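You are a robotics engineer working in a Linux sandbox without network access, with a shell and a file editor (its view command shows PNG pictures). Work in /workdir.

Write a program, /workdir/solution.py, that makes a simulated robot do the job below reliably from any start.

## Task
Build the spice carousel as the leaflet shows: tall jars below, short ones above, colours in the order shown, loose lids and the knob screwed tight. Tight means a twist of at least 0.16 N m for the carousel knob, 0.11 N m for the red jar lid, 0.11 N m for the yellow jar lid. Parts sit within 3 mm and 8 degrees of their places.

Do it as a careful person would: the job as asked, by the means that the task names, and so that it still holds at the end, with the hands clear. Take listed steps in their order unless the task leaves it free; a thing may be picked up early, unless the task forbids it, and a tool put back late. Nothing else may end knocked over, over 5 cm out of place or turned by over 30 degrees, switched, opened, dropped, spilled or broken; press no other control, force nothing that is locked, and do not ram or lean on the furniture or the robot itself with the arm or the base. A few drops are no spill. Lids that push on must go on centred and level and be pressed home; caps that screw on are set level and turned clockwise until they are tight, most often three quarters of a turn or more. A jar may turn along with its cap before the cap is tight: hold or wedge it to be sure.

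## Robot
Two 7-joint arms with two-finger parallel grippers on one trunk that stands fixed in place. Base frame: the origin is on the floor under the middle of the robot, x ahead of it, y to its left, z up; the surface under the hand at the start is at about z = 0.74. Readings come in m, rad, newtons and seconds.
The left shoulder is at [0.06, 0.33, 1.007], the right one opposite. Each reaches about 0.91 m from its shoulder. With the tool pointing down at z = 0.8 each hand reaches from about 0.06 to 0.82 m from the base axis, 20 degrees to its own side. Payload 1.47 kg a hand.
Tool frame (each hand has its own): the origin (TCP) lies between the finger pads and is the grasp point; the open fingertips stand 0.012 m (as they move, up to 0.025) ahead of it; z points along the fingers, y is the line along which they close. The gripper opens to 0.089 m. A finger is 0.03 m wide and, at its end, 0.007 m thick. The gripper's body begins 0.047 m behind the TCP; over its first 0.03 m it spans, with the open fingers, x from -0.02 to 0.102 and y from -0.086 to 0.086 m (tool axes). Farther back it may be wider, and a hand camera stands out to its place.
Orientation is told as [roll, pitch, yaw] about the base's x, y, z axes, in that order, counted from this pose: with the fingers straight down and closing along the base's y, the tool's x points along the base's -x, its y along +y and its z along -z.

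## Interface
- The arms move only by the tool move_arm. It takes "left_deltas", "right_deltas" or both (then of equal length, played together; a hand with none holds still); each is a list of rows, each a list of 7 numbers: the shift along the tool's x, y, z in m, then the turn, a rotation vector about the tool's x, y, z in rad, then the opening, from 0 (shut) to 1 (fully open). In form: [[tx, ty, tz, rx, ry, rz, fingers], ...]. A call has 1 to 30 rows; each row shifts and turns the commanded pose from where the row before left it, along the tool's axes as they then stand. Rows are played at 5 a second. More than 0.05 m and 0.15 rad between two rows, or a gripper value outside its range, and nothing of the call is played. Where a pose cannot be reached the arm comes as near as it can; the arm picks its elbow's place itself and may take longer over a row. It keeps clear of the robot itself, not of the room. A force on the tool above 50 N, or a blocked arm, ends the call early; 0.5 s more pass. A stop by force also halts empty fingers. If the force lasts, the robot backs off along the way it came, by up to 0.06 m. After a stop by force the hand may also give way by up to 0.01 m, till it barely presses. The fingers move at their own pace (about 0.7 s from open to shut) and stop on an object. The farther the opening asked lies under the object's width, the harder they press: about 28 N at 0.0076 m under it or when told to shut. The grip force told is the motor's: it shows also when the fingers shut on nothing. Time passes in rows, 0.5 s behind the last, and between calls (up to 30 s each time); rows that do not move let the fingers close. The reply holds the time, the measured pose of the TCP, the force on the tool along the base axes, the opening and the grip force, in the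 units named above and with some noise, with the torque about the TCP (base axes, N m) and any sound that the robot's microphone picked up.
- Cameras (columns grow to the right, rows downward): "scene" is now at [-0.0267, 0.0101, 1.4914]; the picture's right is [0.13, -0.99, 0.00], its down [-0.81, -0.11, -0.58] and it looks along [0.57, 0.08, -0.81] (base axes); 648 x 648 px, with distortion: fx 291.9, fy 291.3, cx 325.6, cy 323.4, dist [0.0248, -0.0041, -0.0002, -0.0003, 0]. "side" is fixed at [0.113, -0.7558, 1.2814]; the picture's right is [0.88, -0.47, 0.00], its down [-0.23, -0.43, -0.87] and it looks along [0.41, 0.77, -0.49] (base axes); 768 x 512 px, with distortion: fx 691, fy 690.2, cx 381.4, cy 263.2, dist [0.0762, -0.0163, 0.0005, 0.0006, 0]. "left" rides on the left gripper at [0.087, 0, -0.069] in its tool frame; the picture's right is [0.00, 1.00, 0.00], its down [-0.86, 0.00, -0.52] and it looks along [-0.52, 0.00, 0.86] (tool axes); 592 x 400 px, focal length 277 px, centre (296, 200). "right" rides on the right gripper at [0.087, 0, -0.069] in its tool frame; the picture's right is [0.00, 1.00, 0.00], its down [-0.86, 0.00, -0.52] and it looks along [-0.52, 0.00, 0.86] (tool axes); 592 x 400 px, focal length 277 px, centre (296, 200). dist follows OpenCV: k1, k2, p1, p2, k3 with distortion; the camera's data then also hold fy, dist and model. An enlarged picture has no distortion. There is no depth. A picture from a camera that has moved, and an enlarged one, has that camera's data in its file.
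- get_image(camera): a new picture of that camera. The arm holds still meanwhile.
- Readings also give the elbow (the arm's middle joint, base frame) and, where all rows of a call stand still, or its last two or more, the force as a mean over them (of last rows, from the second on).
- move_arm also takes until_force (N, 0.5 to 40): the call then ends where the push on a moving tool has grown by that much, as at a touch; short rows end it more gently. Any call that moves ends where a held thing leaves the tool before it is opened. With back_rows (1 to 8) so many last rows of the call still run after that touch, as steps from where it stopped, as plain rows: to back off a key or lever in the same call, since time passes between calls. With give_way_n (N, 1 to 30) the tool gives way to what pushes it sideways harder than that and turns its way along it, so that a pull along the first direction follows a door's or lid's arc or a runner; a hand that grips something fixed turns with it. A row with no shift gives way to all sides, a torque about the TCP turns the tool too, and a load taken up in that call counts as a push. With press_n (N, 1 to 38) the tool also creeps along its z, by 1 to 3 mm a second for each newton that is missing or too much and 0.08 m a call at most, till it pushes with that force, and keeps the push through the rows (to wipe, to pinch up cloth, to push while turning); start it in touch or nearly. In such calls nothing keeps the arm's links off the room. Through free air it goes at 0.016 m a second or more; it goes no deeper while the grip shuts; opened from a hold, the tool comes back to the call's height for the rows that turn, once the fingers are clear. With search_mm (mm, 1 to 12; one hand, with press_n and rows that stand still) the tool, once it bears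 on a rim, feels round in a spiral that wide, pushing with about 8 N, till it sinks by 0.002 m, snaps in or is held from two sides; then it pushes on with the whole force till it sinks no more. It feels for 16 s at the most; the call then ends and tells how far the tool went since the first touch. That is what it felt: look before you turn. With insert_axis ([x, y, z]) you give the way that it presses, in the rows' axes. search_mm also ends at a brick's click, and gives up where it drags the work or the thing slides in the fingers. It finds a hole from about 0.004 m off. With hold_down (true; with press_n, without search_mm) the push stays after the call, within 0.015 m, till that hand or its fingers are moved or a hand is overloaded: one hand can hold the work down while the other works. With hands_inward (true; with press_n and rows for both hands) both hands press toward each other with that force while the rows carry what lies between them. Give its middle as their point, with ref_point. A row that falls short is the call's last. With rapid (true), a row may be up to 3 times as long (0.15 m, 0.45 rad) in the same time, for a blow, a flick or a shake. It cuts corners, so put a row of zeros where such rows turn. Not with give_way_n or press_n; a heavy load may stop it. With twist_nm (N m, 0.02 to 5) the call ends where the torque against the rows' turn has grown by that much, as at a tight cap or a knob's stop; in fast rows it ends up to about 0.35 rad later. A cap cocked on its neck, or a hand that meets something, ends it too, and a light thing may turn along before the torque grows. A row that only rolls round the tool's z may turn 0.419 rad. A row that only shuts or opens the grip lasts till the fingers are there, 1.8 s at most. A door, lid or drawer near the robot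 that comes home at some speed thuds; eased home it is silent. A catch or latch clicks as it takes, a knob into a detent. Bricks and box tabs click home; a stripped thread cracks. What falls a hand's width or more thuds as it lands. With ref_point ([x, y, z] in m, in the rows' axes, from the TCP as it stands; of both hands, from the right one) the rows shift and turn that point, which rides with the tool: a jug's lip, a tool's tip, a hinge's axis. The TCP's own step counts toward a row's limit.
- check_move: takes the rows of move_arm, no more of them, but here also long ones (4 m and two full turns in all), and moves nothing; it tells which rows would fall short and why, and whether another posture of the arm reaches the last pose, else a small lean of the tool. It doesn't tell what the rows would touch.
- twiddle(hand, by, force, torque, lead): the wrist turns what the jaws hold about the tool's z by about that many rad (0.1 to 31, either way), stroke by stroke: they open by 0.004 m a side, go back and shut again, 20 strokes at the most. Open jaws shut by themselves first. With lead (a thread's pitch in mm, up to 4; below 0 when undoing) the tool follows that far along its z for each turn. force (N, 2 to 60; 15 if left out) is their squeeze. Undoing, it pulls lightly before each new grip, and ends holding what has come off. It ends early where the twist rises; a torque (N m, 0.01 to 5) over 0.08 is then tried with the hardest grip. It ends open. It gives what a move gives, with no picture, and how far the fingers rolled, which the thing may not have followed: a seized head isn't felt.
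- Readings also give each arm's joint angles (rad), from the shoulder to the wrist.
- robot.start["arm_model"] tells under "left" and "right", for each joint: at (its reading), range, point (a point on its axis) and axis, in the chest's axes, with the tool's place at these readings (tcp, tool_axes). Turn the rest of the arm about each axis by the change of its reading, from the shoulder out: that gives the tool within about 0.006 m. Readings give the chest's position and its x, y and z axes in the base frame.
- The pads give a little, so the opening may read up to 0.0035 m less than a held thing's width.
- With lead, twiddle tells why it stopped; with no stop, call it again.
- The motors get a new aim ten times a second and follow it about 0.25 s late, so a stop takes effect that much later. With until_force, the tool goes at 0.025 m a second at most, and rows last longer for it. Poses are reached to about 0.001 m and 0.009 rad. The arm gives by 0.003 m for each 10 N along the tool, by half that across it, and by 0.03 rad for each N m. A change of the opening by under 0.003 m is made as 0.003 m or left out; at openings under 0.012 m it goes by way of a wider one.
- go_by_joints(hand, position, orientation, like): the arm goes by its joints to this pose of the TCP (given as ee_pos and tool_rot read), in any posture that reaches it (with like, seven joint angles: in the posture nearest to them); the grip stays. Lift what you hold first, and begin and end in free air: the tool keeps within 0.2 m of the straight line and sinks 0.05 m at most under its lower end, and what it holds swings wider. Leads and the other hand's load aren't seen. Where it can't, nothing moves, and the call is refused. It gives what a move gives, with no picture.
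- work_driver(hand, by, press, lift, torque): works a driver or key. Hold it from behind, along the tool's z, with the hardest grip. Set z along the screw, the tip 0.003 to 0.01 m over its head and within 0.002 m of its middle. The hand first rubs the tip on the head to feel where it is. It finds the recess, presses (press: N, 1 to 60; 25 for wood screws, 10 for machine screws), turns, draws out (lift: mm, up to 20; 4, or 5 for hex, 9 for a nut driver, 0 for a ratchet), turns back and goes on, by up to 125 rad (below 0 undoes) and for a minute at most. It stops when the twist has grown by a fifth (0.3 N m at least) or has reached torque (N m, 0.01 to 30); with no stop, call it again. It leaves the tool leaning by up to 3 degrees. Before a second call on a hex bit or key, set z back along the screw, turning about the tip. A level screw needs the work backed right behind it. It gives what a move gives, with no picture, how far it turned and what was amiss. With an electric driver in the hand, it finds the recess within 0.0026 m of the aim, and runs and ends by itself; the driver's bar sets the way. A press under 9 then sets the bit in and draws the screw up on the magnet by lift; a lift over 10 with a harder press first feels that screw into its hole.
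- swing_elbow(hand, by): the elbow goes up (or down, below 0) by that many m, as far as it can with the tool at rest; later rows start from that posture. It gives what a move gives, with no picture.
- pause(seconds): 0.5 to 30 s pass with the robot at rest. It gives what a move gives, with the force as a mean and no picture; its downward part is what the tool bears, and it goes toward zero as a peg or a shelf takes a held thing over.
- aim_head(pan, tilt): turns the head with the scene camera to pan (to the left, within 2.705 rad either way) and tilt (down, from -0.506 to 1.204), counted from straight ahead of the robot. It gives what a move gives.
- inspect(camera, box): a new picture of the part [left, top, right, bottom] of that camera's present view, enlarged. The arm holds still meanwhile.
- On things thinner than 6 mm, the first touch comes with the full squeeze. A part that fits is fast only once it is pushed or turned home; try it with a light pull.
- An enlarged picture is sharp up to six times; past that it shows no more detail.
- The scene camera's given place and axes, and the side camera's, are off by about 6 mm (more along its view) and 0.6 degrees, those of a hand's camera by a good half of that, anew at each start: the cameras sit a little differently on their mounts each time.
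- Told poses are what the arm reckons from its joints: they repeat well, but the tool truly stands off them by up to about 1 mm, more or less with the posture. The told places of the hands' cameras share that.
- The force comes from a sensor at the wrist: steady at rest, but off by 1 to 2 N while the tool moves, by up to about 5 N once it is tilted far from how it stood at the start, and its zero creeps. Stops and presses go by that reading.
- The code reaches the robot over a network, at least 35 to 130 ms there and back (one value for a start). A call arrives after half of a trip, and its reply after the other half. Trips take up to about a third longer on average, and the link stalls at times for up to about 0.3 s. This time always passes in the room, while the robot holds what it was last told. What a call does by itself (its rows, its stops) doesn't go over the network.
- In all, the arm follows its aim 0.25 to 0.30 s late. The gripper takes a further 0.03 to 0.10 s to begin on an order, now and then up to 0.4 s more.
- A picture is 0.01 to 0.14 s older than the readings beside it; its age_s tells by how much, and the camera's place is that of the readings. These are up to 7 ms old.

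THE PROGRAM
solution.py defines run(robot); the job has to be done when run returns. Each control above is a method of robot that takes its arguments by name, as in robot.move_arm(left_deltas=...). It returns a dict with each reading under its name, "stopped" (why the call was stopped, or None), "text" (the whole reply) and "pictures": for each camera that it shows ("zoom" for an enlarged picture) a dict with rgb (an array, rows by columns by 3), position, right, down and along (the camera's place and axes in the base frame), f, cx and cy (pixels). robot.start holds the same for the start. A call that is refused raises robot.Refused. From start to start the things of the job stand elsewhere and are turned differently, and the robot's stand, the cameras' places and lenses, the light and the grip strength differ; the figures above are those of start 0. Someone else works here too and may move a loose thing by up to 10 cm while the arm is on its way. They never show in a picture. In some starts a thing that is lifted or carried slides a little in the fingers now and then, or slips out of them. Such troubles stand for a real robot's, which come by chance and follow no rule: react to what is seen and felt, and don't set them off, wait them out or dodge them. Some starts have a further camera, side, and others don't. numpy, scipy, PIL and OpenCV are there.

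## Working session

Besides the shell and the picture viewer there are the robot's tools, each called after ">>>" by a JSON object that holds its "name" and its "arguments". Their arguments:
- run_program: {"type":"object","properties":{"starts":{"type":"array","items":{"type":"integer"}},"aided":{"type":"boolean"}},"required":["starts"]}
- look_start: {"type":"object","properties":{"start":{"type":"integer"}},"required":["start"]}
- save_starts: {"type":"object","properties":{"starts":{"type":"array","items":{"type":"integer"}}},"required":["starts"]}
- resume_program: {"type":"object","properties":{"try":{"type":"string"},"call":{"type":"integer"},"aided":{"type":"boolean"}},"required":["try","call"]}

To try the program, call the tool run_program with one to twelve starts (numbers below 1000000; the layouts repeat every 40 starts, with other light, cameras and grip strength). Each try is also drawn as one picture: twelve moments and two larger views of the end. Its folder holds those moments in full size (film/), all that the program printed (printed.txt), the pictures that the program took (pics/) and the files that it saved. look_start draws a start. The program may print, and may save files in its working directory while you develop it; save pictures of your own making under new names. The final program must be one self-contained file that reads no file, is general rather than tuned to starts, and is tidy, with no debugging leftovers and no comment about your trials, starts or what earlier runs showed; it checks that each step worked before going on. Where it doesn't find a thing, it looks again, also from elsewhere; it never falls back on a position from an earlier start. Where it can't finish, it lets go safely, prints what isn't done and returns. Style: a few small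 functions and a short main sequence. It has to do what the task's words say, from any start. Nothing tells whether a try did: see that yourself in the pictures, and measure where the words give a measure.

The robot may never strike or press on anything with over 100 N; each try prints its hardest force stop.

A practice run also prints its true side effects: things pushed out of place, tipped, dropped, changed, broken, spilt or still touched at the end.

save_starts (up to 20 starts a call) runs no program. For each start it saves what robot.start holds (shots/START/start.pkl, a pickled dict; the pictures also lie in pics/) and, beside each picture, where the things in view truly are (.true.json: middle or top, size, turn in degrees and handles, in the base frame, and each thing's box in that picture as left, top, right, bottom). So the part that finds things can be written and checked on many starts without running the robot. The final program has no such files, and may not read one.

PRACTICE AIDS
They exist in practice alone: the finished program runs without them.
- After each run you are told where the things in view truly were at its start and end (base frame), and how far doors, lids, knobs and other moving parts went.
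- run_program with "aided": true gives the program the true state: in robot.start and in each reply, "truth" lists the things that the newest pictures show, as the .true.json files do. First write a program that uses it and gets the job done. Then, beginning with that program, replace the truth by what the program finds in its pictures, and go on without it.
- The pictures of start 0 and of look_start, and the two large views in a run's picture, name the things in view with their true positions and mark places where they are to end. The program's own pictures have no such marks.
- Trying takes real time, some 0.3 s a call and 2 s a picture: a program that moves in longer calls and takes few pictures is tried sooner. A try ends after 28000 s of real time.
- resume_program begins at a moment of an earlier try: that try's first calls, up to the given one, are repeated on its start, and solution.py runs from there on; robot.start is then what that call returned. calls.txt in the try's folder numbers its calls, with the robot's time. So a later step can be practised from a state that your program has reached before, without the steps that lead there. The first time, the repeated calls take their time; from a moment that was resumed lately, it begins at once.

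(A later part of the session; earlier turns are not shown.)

>>> {"name": "run_program", "arguments": {"starts": [128,129,130,131,132,133,134,135,136,137,138,139]}}

```text
start 128: the program ran to its end; ended at 1065 s after 694 calls; force stops 0; side effects: none; picture: runs/063_start128/film.png
truly, at the start (base frame, m): carousel foot middle [0.654, -0.012, 0.831], turned -90.0 degrees; glide ring middle [0.437, 0.216, 0.75], turned -53.0 degrees; spacer sleeve middle [0.532, 0.031, 0.781], turned 23.0 degrees; carousel tray middle [0.665, 0.203, 0.761], turned -90.0 degrees; paprika jar middle [0.53, 0.207, 0.787], turned 59.0 degrees; cumin jar middle [0.491, 0.388, 0.787], turned 63.0 degrees; oregano jar middle [0.596, 0.408, 0.788], turned -86.0 degrees; salt jar middle [0.624, 0.344, 0.788], turned -100.0 degrees; pepper jar middle [0.529, 0.278, 0.788], turned 29.0 degrees; garlic jar middle [0.493, 0.137, 0.788], turned 106.0 degrees; carousel tray middle [0.662, -0.227, 0.761], turned -90.0 degrees; chili jar middle [0.522, -0.211, 0.772], turned 95.0 degrees; turmeric jar middle [0.625, -0.38, 0.773], turned -106.0 degrees; coriander jar middle [0.51, -0.048, 0.773], turned -180.0 degrees; thyme jar middle [0.465, -0.393, 0.773], turned 130.0 degrees; cloves jar middle [0.552, -0.374, 0.773], turned -114.0 degrees
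truly, at the end (base frame, m): carousel foot middle [0.654, -0.012, 0.831], turned -90.0 degrees; glide ring middle [0.654, -0.011, 0.768], turned 55.0 degrees; spacer sleeve middle [0.531, 0.032, 0.757], turned -52.0 degrees; carousel tray middle [0.653, -0.011, 0.787], turned -179.0 degrees; paprika jar middle [0.604, -0.04, 0.818], turned 32.0 degrees; cumin jar middle [0.654, -0.069, 0.818], turned 146.0 degrees; oregano jar middle [0.704, -0.038, 0.819], turned 149.0 degrees; salt jar middle [0.702, 0.019, 0.819], turned 121.0 degrees; pepper jar middle [0.652, 0.046, 0.819], turned -83.0 degrees; garlic jar middle [0.602, 0.016, 0.819], turned 24.0 degrees; carousel tray middle [0.662, -0.227, 0.761], turned -90.0 degrees; chili jar middle [0.522, -0.211, 0.772], turned 95.0 degrees; turmeric jar middle [0.625, -0.38, 0.773], turned -106.0 degrees; coriander jar middle [0.51, -0.048, 0.773], turned -180.0 degrees; thyme jar middle [0.465, -0.393, 0.773], turned 130.0 degrees; cloves jar middle [0.552, -0.374, 0.773], turned -114.0 degrees
Trouble: the white sleeve doesn't go on to its seat
Trouble: no way to move the white sleeve
Trouble: no way to move the white sleeve
Trouble: no way to move the white sleeve
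Not done: sleeve, upper tray, short jars, red lid of the short jar, colours over each other, knob, last check of the colours

start 129: the program ran to its end; ended at 1536 s after 1008 calls; force stops 0; side effects: none; picture: runs/063_start129/film.png
truly, at the start (base frame, m): carousel foot middle [0.762, -0.021, 0.831], turned -65.0 degrees; glide ring middle [0.62, -0.024, 0.75], turned 82.0 degrees; spacer sleeve middle [0.599, -0.231, 0.781], turned -145.0 degrees; carousel tray middle [0.747, 0.18, 0.761], turned -89.0 degrees; paprika jar middle [0.567, 0.245, 0.787], turned 82.0 degrees; cumin jar middle [0.712, 0.312, 0.787], turned 179.0 degrees; oregano jar middle [0.512, 0.045, 0.788], turned -120.0 degrees; salt jar middle [0.679, 0.379, 0.788], turned -123.0 degrees; pepper jar middle [0.528, 0.122, 0.788], turned 133.0 degrees; garlic jar middle [0.599, 0.374, 0.788], turned 31.0 degrees; carousel tray middle [0.752, -0.25, 0.761], turned -89.0 degrees; chili jar middle [0.602, -0.333, 0.772], turned 108.0 degrees; turmeric jar middle [0.486, -0.431, 0.773], turned -139.0 degrees; coriander jar middle [0.618, -0.133, 0.773], turned 95.0 degrees; thyme jar middle [0.659, -0.46, 0.773], turned 129.0 degrees; cloves jar middle [0.489, -0.276, 0.773], turned -96.0 degrees
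truly, at the end (base frame, m): carousel foot middle [0.737, -0.071, 0.831], turned -66.0 degrees; glide ring middle [0.737, -0.071, 0.768], turned -122.0 degrees; spacer sleeve middle [0.738, -0.071, 0.837], turned -153.0 degrees; carousel tray middle [0.737, -0.071, 0.787], turned 177.0 degrees; paprika jar middle [0.689, -0.039, 0.818], turned -15.0 degrees; cumin jar middle [0.687, -0.099, 0.818], turned -154.0 degrees; oregano jar middle [0.736, -0.129, 0.819], turned -173.0 degrees; salt jar middle [0.786, -0.103, 0.819], turned 16.0 degrees; pepper jar middle [0.789, -0.044, 0.819], turned 34.0 degrees; garlic jar middle [0.741, -0.014, 0.819], turned -63.0 degrees; carousel tray middle [0.737, -0.07, 0.887], turned 102.0 degrees; chili jar middle [0.718, -0.125, 0.903], turned -51.0 degrees; turmeric jar middle [0.776, -0.114, 0.904], turned 82.0 degrees; coriander jar middle [0.793, -0.059, 0.904], turned -80.0 degrees; thyme jar middle [0.754, -0.014, 0.904], turned -23.0 degrees; cloves jar middle [0.698, -0.028, 0.904], turned 89.0 degrees
Trouble: the wood foot isn't where it should be
Trouble: the left arm was stopped: stopped in row 8 (left hand): the held thing left the tool; the commanded pose is now the measured one
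Trouble: the left arm was stopped: stopped in row 5 (left hand): the held thing left the tool; the commanded pose is now the measured one
Trouble: no way to move the white short jar
Trouble: no way to move the white short jar
Not done: short jars, red lid of the short jar, colours over each other, knob, last check of the colours

start 130: the program ran to its end; ended at 1830 s after 1232 calls; force stops 0; side effects: none; picture: runs/063_start130/film.png
truly, at the start (base frame, m): carousel foot middle [0.749, -0.012, 0.831], turned -91.0 degrees; glide ring middle [0.619, 0.029, 0.75], turned -91.0 degrees; spacer sleeve middle [0.624, -0.023, 0.781], turned 67.0 degrees; carousel tray middle [0.857, 0.2, 0.761], turned -149.0 degrees; paprika jar middle [0.627, 0.212, 0.787], turned -123.0 degrees; cumin jar middle [0.611, 0.092, 0.787], turned -37.0 degrees; oregano jar middle [0.546, 0.369, 0.788], turned -27.0 degrees; salt jar middle [0.623, 0.323, 0.788], turned -48.0 degrees; pepper jar middle [0.514, 0.155, 0.788], turned -118.0 degrees; garlic jar middle [0.504, 0.28, 0.788], turned -134.0 degrees; carousel tray middle [0.756, -0.227, 0.761], turned -91.0 degrees; chili jar middle [0.616, -0.21, 0.772], turned 94.0 degrees; turmeric jar middle [0.617, -0.278, 0.773], turned -142.0 degrees; coriander jar middle [0.586, -0.124, 0.773], turned 86.0 degrees; thyme jar middle [0.659, -0.394, 0.773], turned 117.0 degrees; cloves jar middle [0.502, -0.252, 0.773], turned -6.0 degrees
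truly, at the end (base frame, m): carousel foot middle [0.749, -0.012, 0.831], turned -91.0 degrees; glide ring middle [0.749, -0.012, 0.768], turned -102.0 degrees; spacer sleeve middle [0.748, -0.012, 0.837], turned 91.0 degrees; carousel tray middle [0.749, -0.012, 0.787], turned -71.0 degrees; paprika jar middle [0.693, -0.031, 0.818], turned -41.0 degrees; cumin jar middle [0.738, -0.07, 0.818], turned 66.0 degrees; oregano jar middle [0.794, -0.05, 0.819], turned 30.0 degrees; salt jar middle [0.803, 0.006, 0.819], turned 150.0 degrees; pepper jar middle [0.762, 0.045, 0.819], turned -16.0 degrees; garlic jar middle [0.705, 0.025, 0.819], turned -77.0 degrees; carousel tray middle [0.749, -0.012, 0.887], turned 49.0 degrees; chili jar middle [0.694, -0.032, 0.903], turned -138.0 degrees; turmeric jar middle [0.739, -0.069, 0.904], turned -8.0 degrees; coriander jar middle [0.793, -0.05, 0.904], turned -158.0 degrees; thyme jar middle [0.804, 0.007, 0.904], turned -111.0 degrees; cloves jar middle [0.76, 0.046, 0.904], turned 134.0 degrees
Trouble: the right hand closed to 0.0000 m, not on something 0.0420 m wide

start 131: the program ran to its end; ended at 1552 s after 1038 calls; force stops 0; side effects: none; picture: runs/063_start131/film.png
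truly, at the start (base frame, m): carousel foot middle [0.73, 0.074, 0.831], turned -90.0 degrees; glide ring middle [0.581, 0.078, 0.75], turned -89.0 degrees; spacer sleeve middle [0.514, -0.079, 0.781], turned 98.0 degrees; carousel tray middle [0.763, 0.329, 0.761], turned -153.0 degrees; paprika jar middle [0.599, 0.354, 0.787], turned 169.0 degrees; cumin jar middle [0.588, 0.273, 0.787], turned -125.0 degrees; oregano jar middle [0.503, 0.154, 0.788], turned -113.0 degrees; salt jar middle [0.518, 0.471, 0.788], turned 126.0 degrees; pepper jar middle [0.497, 0.221, 0.788], turned -6.0 degrees; garlic jar middle [0.504, 0.331, 0.788], turned 8.0 degrees; carousel tray middle [0.741, -0.141, 0.761], turned -90.0 degrees; chili jar middle [0.545, -0.31, 0.772], turned 33.0 degrees; turmeric jar middle [0.5, -0.229, 0.773], turned -97.0 degrees; coriander jar middle [0.615, -0.151, 0.773], turned 87.0 degrees; thyme jar middle [0.625, -0.322, 0.773], turned 47.0 degrees; cloves jar middle [0.493, -0.146, 0.773], turned -91.0 degrees
truly, at the end (base frame, m): carousel foot middle [0.73, 0.074, 0.831], turned -90.0 degrees; glide ring middle [0.73, 0.074, 0.768], turned -95.0 degrees; spacer sleeve middle [0.73, 0.074, 0.837], turned 89.0 degrees; carousel tray middle [0.73, 0.074, 0.787], turned -180.0 degrees; paprika jar middle [0.68, 0.044, 0.818], turned -171.0 degrees; cumin jar middle [0.73, 0.016, 0.818], turned -106.0 degrees; oregano jar middle [0.781, 0.046, 0.819], turned -103.0 degrees; salt jar middle [0.782, 0.103, 0.819], turned 59.0 degrees; pepper jar middle [0.73, 0.131, 0.819], turned -73.0 degrees; garlic jar middle [0.681, 0.103, 0.819], turned -22.0 degrees; carousel tray middle [0.731, 0.075, 0.887], turned 180.0 degrees; chili jar middle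 [0.681, 0.045, 0.903], turned -51.0 degrees; turmeric jar middle [0.732, 0.017, 0.904], turned 168.0 degrees; coriander jar middle [0.782, 0.046, 0.904], turned 37.0 degrees; thyme jar middle [0.781, 0.105, 0.904], turned 13.0 degrees; cloves jar middle [0.73, 0.132, 0.904], turned -174.0 degrees

start 132: the program ran to its end; ended at 844 s after 476 calls; force stops 0; side effects: none; picture: runs/063_start132/film.png
truly, at the start (base frame, m): carousel foot middle [0.694, 0.128, 0.831], turned -90.0 degrees; glide ring middle [0.556, 0.121, 0.75], turned -26.0 degrees; spacer sleeve middle [0.437, 0.163, 0.781], turned -174.0 degrees; carousel tray middle [0.777, 0.338, 0.761], turned -166.0 degrees; paprika jar middle [0.552, 0.402, 0.787], turned -32.0 degrees; cumin jar middle [0.567, 0.284, 0.787], turned -51.0 degrees; oregano jar middle [0.439, 0.525, 0.788], turned 53.0 degrees; salt jar middle [0.646, 0.508, 0.788], turned 34.0 degrees; pepper jar middle [0.438, 0.268, 0.788], turned 169.0 degrees; garlic jar middle [0.486, 0.398, 0.788], turned -84.0 degrees; carousel tray middle [0.703, -0.087, 0.761], turned -90.0 degrees; chili jar middle [0.563, -0.072, 0.772], turned 95.0 degrees; turmeric jar middle [0.489, -0.151, 0.773], turned -158.0 degrees; coriander jar middle [0.455, -0.002, 0.773], turned 22.0 degrees; thyme jar middle [0.595, -0.234, 0.773], turned 144.0 degrees; cloves jar middle [0.478, -0.088, 0.773], turned 87.0 degrees
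truly, at the end (base frame, m): carousel foot middle [0.694, 0.128, 0.831], turned -90.0 degrees; glide ring middle [0.695, 0.127, 0.768], turned -34.0 degrees; spacer sleeve middle [0.437, 0.163, 0.781], turned -173.0 degrees; carousel tray middle [0.694, 0.128, 0.788], turned -174.0 degrees; paprika jar middle [0.552, 0.402, 0.787], turned -32.0 degrees; cumin jar middle [0.615, 0.249, 0.767], turned -127.0 degrees; oregano jar middle [0.686, 0.185, 0.819], turned 14.0 degrees; salt jar middle [0.654, 0.14, 0.822], turned 12.0 degrees; pepper jar middle [0.645, 0.095, 0.818], turned 153.0 degrees; garlic jar middle [0.537, -0.028, 0.767], turned -81.0 degrees; carousel tray middle [0.703, -0.087, 0.761], turned -90.0 degrees; chili jar middle [0.563, -0.072, 0.772], turned 95.0 degrees; turmeric jar middle [0.489, -0.151, 0.773], turned -158.0 degrees; coriander jar middle [0.455, -0.002, 0.773], turned 22.0 degrees; thyme jar middle [0.595, -0.234, 0.773], turned 144.0 degrees; cloves jar middle [0.478, -0.088, 0.773], turned 87.0 degrees
Trouble: the right arm was stopped: stopped in row 18 (right hand): the held thing left the tool; the commanded pose is now the measured one
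Trouble: can't find the blue tall jar
Trouble: can't find the blue tall jar
Trouble: can't find the blue tall jar
Not done: tall jars, yellow lid of the tall jar, red lid of the tall jar, sleeve, upper tray, short jars, red lid of the short jar, colours over each other, knob, last check of the colours

start 133: the program ran to its end; ended at 1992 s after 1354 calls; force stops 0; side effects: none; picture: runs/063_start133/film.png
truly, at the start (base frame, m): carousel foot middle [0.772, -0.043, 0.831], turned -91.0 degrees; glide ring middle [0.522, 0.081, 0.75], turned -166.0 degrees; spacer sleeve middle [0.592, -0.138, 0.781], turned -17.0 degrees; carousel tray middle [0.866, 0.188, 0.761], turned -8.0 degrees; paprika jar middle [0.661, 0.338, 0.787], turned 126.0 degrees; cumin jar middle [0.644, 0.08, 0.787], turned 94.0 degrees; oregano jar middle [0.581, 0.446, 0.779], turned 37.0 degrees; salt jar middle [0.543, 0.279, 0.788], turned -164.0 degrees; pepper jar middle [0.748, 0.353, 0.788], turned -56.0 degrees; garlic jar middle [0.537, 0.177, 0.788], turned -105.0 degrees; carousel tray middle [0.778, -0.258, 0.761], turned -91.0 degrees; chili jar middle [0.629, -0.192, 0.772], turned -94.0 degrees; turmeric jar middle [0.539, -0.393, 0.773], turned -33.0 degrees; coriander jar middle [0.702, -0.422, 0.773], turned 129.0 degrees; thyme jar middle [0.636, -0.4, 0.773], turned 94.0 degrees; cloves jar middle [0.558, -0.279, 0.773], turned 131.0 degrees
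truly, at the end (base frame, m): carousel foot middle [0.771, -0.043, 0.831], turned -91.0 degrees; glide ring middle [0.772, -0.043, 0.768], turned 15.0 degrees; spacer sleeve middle [0.772, -0.043, 0.837], turned -26.0 degrees; carousel tray middle [0.772, -0.043, 0.787], turned 16.0 degrees; paprika jar middle [0.715, -0.029, 0.818], turned 125.0 degrees; cumin jar middle [0.732, -0.085, 0.818], turned 99.0 degrees; oregano jar middle [0.788, -0.1, 0.819], turned 77.0 degrees; salt jar middle [0.829, -0.058, 0.819], turned -143.0 degrees; pepper jar middle [0.812, -0.001, 0.819], turned 175.0 degrees; garlic jar middle [0.757, 0.012, 0.819], turned -74.0 degrees; carousel tray middle [0.771, -0.042, 0.887], turned -105.0 degrees; chili jar middle [0.714, -0.028, 0.903], turned -116.0 degrees; turmeric jar middle [0.73, -0.083, 0.904], turned -30.0 degrees; coriander jar middle [0.787, -0.098, 0.904], turned 119.0 degrees; thyme jar middle [0.828, -0.057, 0.904], turned -95.0 degrees; cloves jar middle [0.813, -0.001, 0.904], turned 123.0 degrees

start 134: the program ran to its end; ended at 1808 s after 1226 calls; force stops 0; side effects: none; picture: runs/063_start134/film.png
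truly, at the start (base frame, m): carousel foot middle [0.802, 0.099, 0.831], turned -157.0 degrees; glide ring middle [0.652, 0.106, 0.75], turned -91.0 degrees; spacer sleeve middle [0.559, -0.277, 0.781], turned 167.0 degrees; carousel tray middle [0.858, 0.345, 0.761], turned -114.0 degrees; paprika jar middle [0.596, 0.12, 0.787], turned -99.0 degrees; cumin jar middle [0.559, 0.486, 0.787], turned -43.0 degrees; oregano jar middle [0.624, 0.492, 0.788], turned -91.0 degrees; salt jar middle [0.528, 0.389, 0.788], turned 33.0 degrees; pepper jar middle [0.572, 0.007, 0.788], turned 27.0 degrees; garlic jar middle [0.7, 0.443, 0.788], turned -171.0 degrees; carousel tray middle [0.788, -0.116, 0.761], turned 98.0 degrees; chili jar middle [0.739, -0.314, 0.772], turned -108.0 degrees; turmeric jar middle [0.638, -0.213, 0.773], turned 73.0 degrees; coriander jar middle [0.65, -0.054, 0.773], turned -118.0 degrees; thyme jar middle [0.664, -0.393, 0.77], turned 96.0 degrees; cloves jar middle [0.546, -0.203, 0.773], turned -29.0 degrees
truly, at the end (base frame, m): carousel foot middle [0.802, 0.098, 0.831], turned -158.0 degrees; glide ring middle [0.802, 0.099, 0.768], turned -134.0 degrees; spacer sleeve middle [0.802, 0.099, 0.837], turned -139.0 degrees; carousel tray middle [0.803, 0.099, 0.787], turned 17.0 degrees; paprika jar middle [0.746, 0.111, 0.818], turned 167.0 degrees; cumin jar middle [0.763, 0.056, 0.818], turned 61.0 degrees; oregano jar middle [0.82, 0.042, 0.819], turned 8.0 degrees; salt jar middle [0.858, 0.085, 0.819], turned 148.0 degrees; pepper jar middle [0.843, 0.14, 0.819], turned -161.0 degrees; garlic jar middle [0.787, 0.155, 0.819], turned 107.0 degrees; carousel tray middle [0.801, 0.098, 0.887], turned -45.0 degrees; chili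 jar middle [0.745, 0.112, 0.903], turned -124.0 degrees; turmeric jar middle [0.761, 0.056, 0.904], turned -67.0 degrees; coriander jar middle [0.816, 0.042, 0.904], turned 106.0 degrees; thyme jar middle [0.857, 0.083, 0.904], turned -18.0 degrees; cloves jar middle [0.842, 0.138, 0.904], turned -165.0 degrees

start 135: the program ran to its end; ended at 1952 s after 1298 calls; force stops 0; side effects: none; picture: runs/063_start135/film.png
truly, at the start (base frame, m): carousel foot middle [0.738, 0.05, 0.831], turned -88.0 degrees; glide ring middle [0.466, 0.373, 0.75], turned 163.0 degrees; spacer sleeve middle [0.629, -0.265, 0.781], turned 65.0 degrees; carousel tray middle [0.755, 0.273, 0.761], turned 13.0 degrees; paprika jar middle [0.596, 0.324, 0.787], turned 171.0 degrees; cumin jar middle [0.603, 0.164, 0.787], turned 97.0 degrees; oregano jar middle [0.495, 0.44, 0.788], turned 96.0 degrees; salt jar middle [0.645, 0.457, 0.788], turned 151.0 degrees; pepper jar middle [0.521, 0.201, 0.788], turned 134.0 degrees; garlic jar middle [0.518, 0.281, 0.788], turned 134.0 degrees; carousel tray middle [0.757, -0.164, 0.761], turned -88.0 degrees; chili jar middle [0.718, -0.306, 0.772], turned -22.0 degrees; turmeric jar middle [0.518, -0.126, 0.773], turned -168.0 degrees; coriander jar middle [0.525, 0.132, 0.773], turned 93.0 degrees; thyme jar middle [0.494, -0.275, 0.773], turned -88.0 degrees; cloves jar middle [0.639, -0.333, 0.773], turned 146.0 degrees
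truly, at the end (base frame, m): carousel foot middle [0.737, 0.05, 0.831], turned -88.0 degrees; glide ring middle [0.738, 0.05, 0.768], turned 33.0 degrees; spacer sleeve middle [0.737, 0.05, 0.837], turned 117.0 degrees; carousel tray middle [0.738, 0.05, 0.787], turned 151.0 degrees; paprika jar middle [0.68, 0.048, 0.818], turned 50.0 degrees; cumin jar middle [0.71, -0.002, 0.818], turned -180.0 degrees; oregano jar middle [0.768, 0.0, 0.819], turned -157.0 degrees; salt jar middle [0.796, 0.05, 0.819], turned -52.0 degrees; pepper jar middle [0.767, 0.101, 0.819], turned -66.0 degrees; garlic jar middle [0.709, 0.099, 0.819], turned 82.0 degrees; carousel tray middle [0.737, 0.05, 0.887], turned 91.0 degrees; chili jar middle [0.678, 0.049, 0.903], turned -22.0 degrees; turmeric jar middle [0.708, -0.001, 0.904], turned 5.0 degrees; coriander jar middle [0.767, 0.0, 0.904], turned -122.0 degrees; thyme jar middle [0.795, 0.051, 0.904], turned 88.0 degrees; cloves jar middle [0.766, 0.099, 0.904], turned 19.0 degrees
Trouble: the left arm was stopped: stopped in row 13 (left hand): the held thing left the tool; the commanded pose is now the measured one

start 136: the program ran to its end; ended at 1980 s after 1221 calls; force stops 0; side effects: none; picture: runs/063_start136/film.png
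truly, at the start (base frame, m): carousel foot middle [0.635, -0.051, 0.831], turned -91.0 degrees; glide ring middle [0.506, -0.008, 0.75], turned -91.0 degrees; spacer sleeve middle [0.501, 0.161, 0.781], turned -57.0 degrees; carousel tray middle [0.716, 0.192, 0.761], turned 179.0 degrees; paprika jar middle [0.613, 0.329, 0.787], turned -166.0 degrees; cumin jar middle [0.508, 0.072, 0.787], turned 94.0 degrees; oregano jar middle [0.454, 0.389, 0.788], turned -4.0 degrees; salt jar middle [0.46, 0.325, 0.788], turned 177.0 degrees; pepper jar middle [0.429, 0.114, 0.788], turned 131.0 degrees; garlic jar middle [0.575, 0.162, 0.788], turned 158.0 degrees; carousel tray middle [0.64, -0.266, 0.761], turned -91.0 degrees; chili jar middle [0.486, -0.23, 0.772], turned 63.0 degrees; turmeric jar middle [0.45, -0.494, 0.772], turned 180.0 degrees; coriander jar middle [0.639, -0.39, 0.773], turned -173.0 degrees; thyme jar middle [0.531, -0.406, 0.773], turned 178.0 degrees; cloves jar middle [0.395, -0.287, 0.773], turned 113.0 degrees
truly, at the end (base frame, m): carousel foot middle [0.635, -0.051, 0.831], turned -91.0 degrees; glide ring middle [0.635, -0.051, 0.768], turned -73.0 degrees; spacer sleeve middle [0.635, -0.051, 0.837], turned -49.0 degrees; carousel tray middle [0.634, -0.051, 0.787], turned -45.0 degrees; paprika jar middle [0.578, -0.035, 0.818], turned -84.0 degrees; cumin jar middle [0.594, -0.093, 0.818], turned -171.0 degrees; oregano jar middle [0.651, -0.107, 0.819], turned 124.0 degrees; salt jar middle [0.69, -0.065, 0.819], turned 12.0 degrees; pepper jar middle [0.676, -0.011, 0.819], turned -58.0 degrees; garlic jar middle [0.621, 0.006, 0.819], turned 29.0 degrees; carousel tray middle [0.634, -0.051, 0.887], turned 16.0 degrees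; chili jar middle [0.579, -0.038, 0.903], turned 146.0 degrees; turmeric jar middle [0.593, -0.093, 0.904], turned 51.0 degrees; coriander jar middle [0.649, -0.108, 0.904], turned -78.0 degrees; thyme jar middle [0.691, -0.065, 0.904], turned -68.0 degrees; cloves jar middle [0.675, -0.011, 0.904], turned -152.0 degrees
Trouble: the left arm was stopped: stopped in row 2 (left hand): the held thing left the tool; the commanded pose is now the measured one

start 137: the program ran to its end; ended at 2029 s after 1293 calls; force stops 0; side effects: none; picture: runs/063_start137/film.png
truly, at the start (base frame, m): carousel foot middle [0.691, 0.047, 0.831], turned -91.0 degrees; glide ring middle [0.561, 0.089, 0.75], turned -91.0 degrees; spacer sleeve middle [0.449, 0.184, 0.781], turned -31.0 degrees; carousel tray middle [0.704, 0.262, 0.761], turned -91.0 degrees; paprika jar middle [0.671, 0.394, 0.787], turned 117.0 degrees; cumin jar middle [0.507, 0.266, 0.787], turned -80.0 degrees; oregano jar middle [0.556, 0.337, 0.788], turned -130.0 degrees; salt jar middle [0.452, 0.344, 0.788], turned 11.0 degrees; pepper jar middle [0.586, 0.48, 0.788], turned -115.0 degrees; garlic jar middle [0.492, 0.45, 0.788], turned 44.0 degrees; carousel tray middle [0.698, -0.168, 0.761], turned -91.0 degrees; chili jar middle [0.585, -0.399, 0.77], turned 0.0 degrees; turmeric jar middle [0.683, -0.306, 0.773], turned 78.0 degrees; coriander jar middle [0.53, 0.186, 0.773], turned -92.0 degrees; thyme jar middle [0.493, -0.328, 0.773], turned -43.0 degrees; cloves jar middle [0.526, -0.219, 0.773], turned -86.0 degrees
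truly, at the end (base frame, m): carousel foot middle [0.69, 0.046, 0.831], turned -91.0 degrees; glide ring middle [0.691, 0.045, 0.768], turned 17.0 degrees; spacer sleeve middle [0.69, 0.046, 0.837], turned -17.0 degrees; carousel tray middle [0.691, 0.046, 0.787], turned -105.0 degrees; paprika jar middle [0.65, 0.004, 0.818], turned 151.0 degrees; cumin jar middle [0.706, -0.011, 0.818], turned -105.0 degrees; oregano jar middle [0.748, 0.031, 0.819], turned 146.0 degrees; salt jar middle [0.733, 0.086, 0.819], turned 89.0 degrees; pepper jar middle [0.676, 0.102, 0.819], turned 162.0 degrees; garlic jar middle [0.635, 0.06, 0.819], turned 1.0 degrees; carousel tray middle [0.69, 0.046, 0.887], turned -105.0 degrees; chili jar middle [0.649, 0.004, 0.903], turned 138.0 degrees; turmeric jar middle [0.704, -0.01, 0.904], turned 80.0 degrees; coriander jar middle [0.745, 0.03, 0.904], turned -120.0 degrees; thyme jar middle [0.731, 0.087, 0.904], turned -49.0 degrees; cloves jar middle [0.674, 0.102, 0.904], turned -62.0 degrees

start 138: the program ran to its end; ended at 1805 s after 1198 calls; force stops 0; side effects: none; picture: runs/063_start138/film.png
truly, at the start (base frame, m): carousel foot middle [0.747, -0.045, 0.831], turned -90.0 degrees; glide ring middle [0.617, -0.005, 0.75], turned -90.0 degrees; spacer sleeve middle [0.555, -0.265, 0.781], turned 147.0 degrees; carousel tray middle [0.771, 0.196, 0.761], turned -7.0 degrees; paprika jar middle [0.581, 0.201, 0.787], turned -33.0 degrees; cumin jar middle [0.62, 0.132, 0.787], turned 10.0 degrees; oregano jar middle [0.69, 0.359, 0.788], turned 118.0 degrees; salt jar middle [0.604, 0.335, 0.788], turned 46.0 degrees; pepper jar middle [0.505, 0.364, 0.788], turned -84.0 degrees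; garlic jar middle [0.511, 0.201, 0.788], turned 164.0 degrees; carousel tray middle [0.783, -0.293, 0.761], turned -91.0 degrees; chili jar middle [0.494, -0.434, 0.772], turned 172.0 degrees; turmeric jar middle [0.621, -0.233, 0.773], turned -97.0 degrees; coriander jar middle [0.617, -0.165, 0.773], turned -117.0 degrees; thyme jar middle [0.616, -0.502, 0.77], turned -47.0 degrees; cloves jar middle [0.504, -0.334, 0.773], turned 37.0 degrees
truly, at the end (base frame, m): carousel foot middle [0.747, -0.045, 0.831], turned -90.0 degrees; glide ring middle [0.747, -0.045, 0.768], turned 122.0 degrees; spacer sleeve middle [0.747, -0.044, 0.837], turned 140.0 degrees; carousel tray middle [0.747, -0.045, 0.787], turned 77.0 degrees; paprika jar middle [0.692, -0.032, 0.818], turned 55.0 degrees; cumin jar middle [0.709, -0.088, 0.818], turned 105.0 degrees; oregano jar middle [0.763, -0.1, 0.819], turned -150.0 degrees; salt jar middle [0.804, -0.059, 0.819], turned 121.0 degrees; pepper jar middle [0.787, -0.002, 0.819], turned 146.0 degrees; garlic jar middle [0.731, 0.011, 0.819], turned 38.0 degrees; carousel tray middle [0.747, -0.045, 0.887], turned -165.0 degrees; chili jar middle [0.692, -0.031, 0.903], turned 128.0 degrees; turmeric jar middle [0.707, -0.086, 0.904], turned 165.0 degrees; coriander jar middle [0.763, -0.101, 0.904], turned 161.0 degrees; thyme jar middle [0.804, -0.06, 0.904], turned -39.0 degrees; cloves jar middle [0.79, -0.004, 0.904], turned -15.0 degrees
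Trouble: the right arm was stopped: stopped in row 8 (right hand): the held thing left the tool; the commanded pose is now the measured one

start 139: the program ran to its end; ended at 1816 s after 1196 calls; force stops 0; side effects: none; picture: runs/063_start139/film.png
truly, at the start (base frame, m): carousel foot middle [0.745, 0.011, 0.831], turned -87.0 degrees; glide ring middle [0.831, 0.152, 0.75], turned -31.0 degrees; spacer sleeve middle [0.673, 0.15, 0.781], turned 160.0 degrees; carousel tray middle [0.752, 0.297, 0.761], turned 11.0 degrees; paprika jar middle [0.499, 0.392, 0.787], turned -133.0 degrees; cumin jar middle [0.61, 0.214, 0.787], turned -100.0 degrees; oregano jar middle [0.472, 0.305, 0.788], turned -93.0 degrees; salt jar middle [0.585, 0.393, 0.788], turned 126.0 degrees; pepper jar middle [0.499, 0.195, 0.788], turned -17.0 degrees; garlic jar middle [0.602, 0.283, 0.788], turned -81.0 degrees; carousel tray middle [0.765, -0.203, 0.761], turned -87.0 degrees; chili jar middle [0.575, -0.194, 0.772], turned 19.0 degrees; turmeric jar middle [0.513, -0.349, 0.773], turned -167.0 degrees; coriander jar middle [0.602, -0.064, 0.773], turned -73.0 degrees; thyme jar middle [0.601, -0.391, 0.773], turned -88.0 degrees; cloves jar middle [0.686, -0.364, 0.773], turned 145.0 degrees
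truly, at the end (base frame, m): carousel foot middle [0.745, 0.01, 0.831], turned -87.0 degrees; glide ring middle [0.745, 0.011, 0.768], turned 146.0 degrees; spacer sleeve middle [0.744, 0.011, 0.837], turned 120.0 degrees; carousel tray middle [0.745, 0.011, 0.787], turned -58.0 degrees; paprika jar middle [0.694, 0.038, 0.818], turned 126.0 degrees; cumin jar middle [0.696, -0.021, 0.818], turned -118.0 degrees; oregano jar middle [0.748, -0.048, 0.819], turned 23.0 degrees; salt jar middle [0.797, -0.017, 0.819], turned -104.0 degrees; pepper jar middle [0.794, 0.041, 0.819], turned -78.0 degrees; garlic jar middle [0.743, 0.068, 0.819], turned -160.0 degrees; carousel tray middle [0.744, 0.01, 0.887], turned -118.0 degrees; chili jar middle [0.693, 0.038, 0.903], turned -20.0 degrees; turmeric jar middle [0.696, -0.022, 0.904], turned 165.0 degrees; coriander jar middle [0.748, -0.048, 0.904], turned -123.0 degrees; thyme jar middle [0.795, -0.018, 0.904], turned 72.0 degrees; cloves jar middle [0.794, 0.04, 0.904], turned 119.0 degrees
Trouble: the left arm was stopped: stopped in row 2 (left hand): the held thing left the tool; the commanded pose is now the measured one
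```

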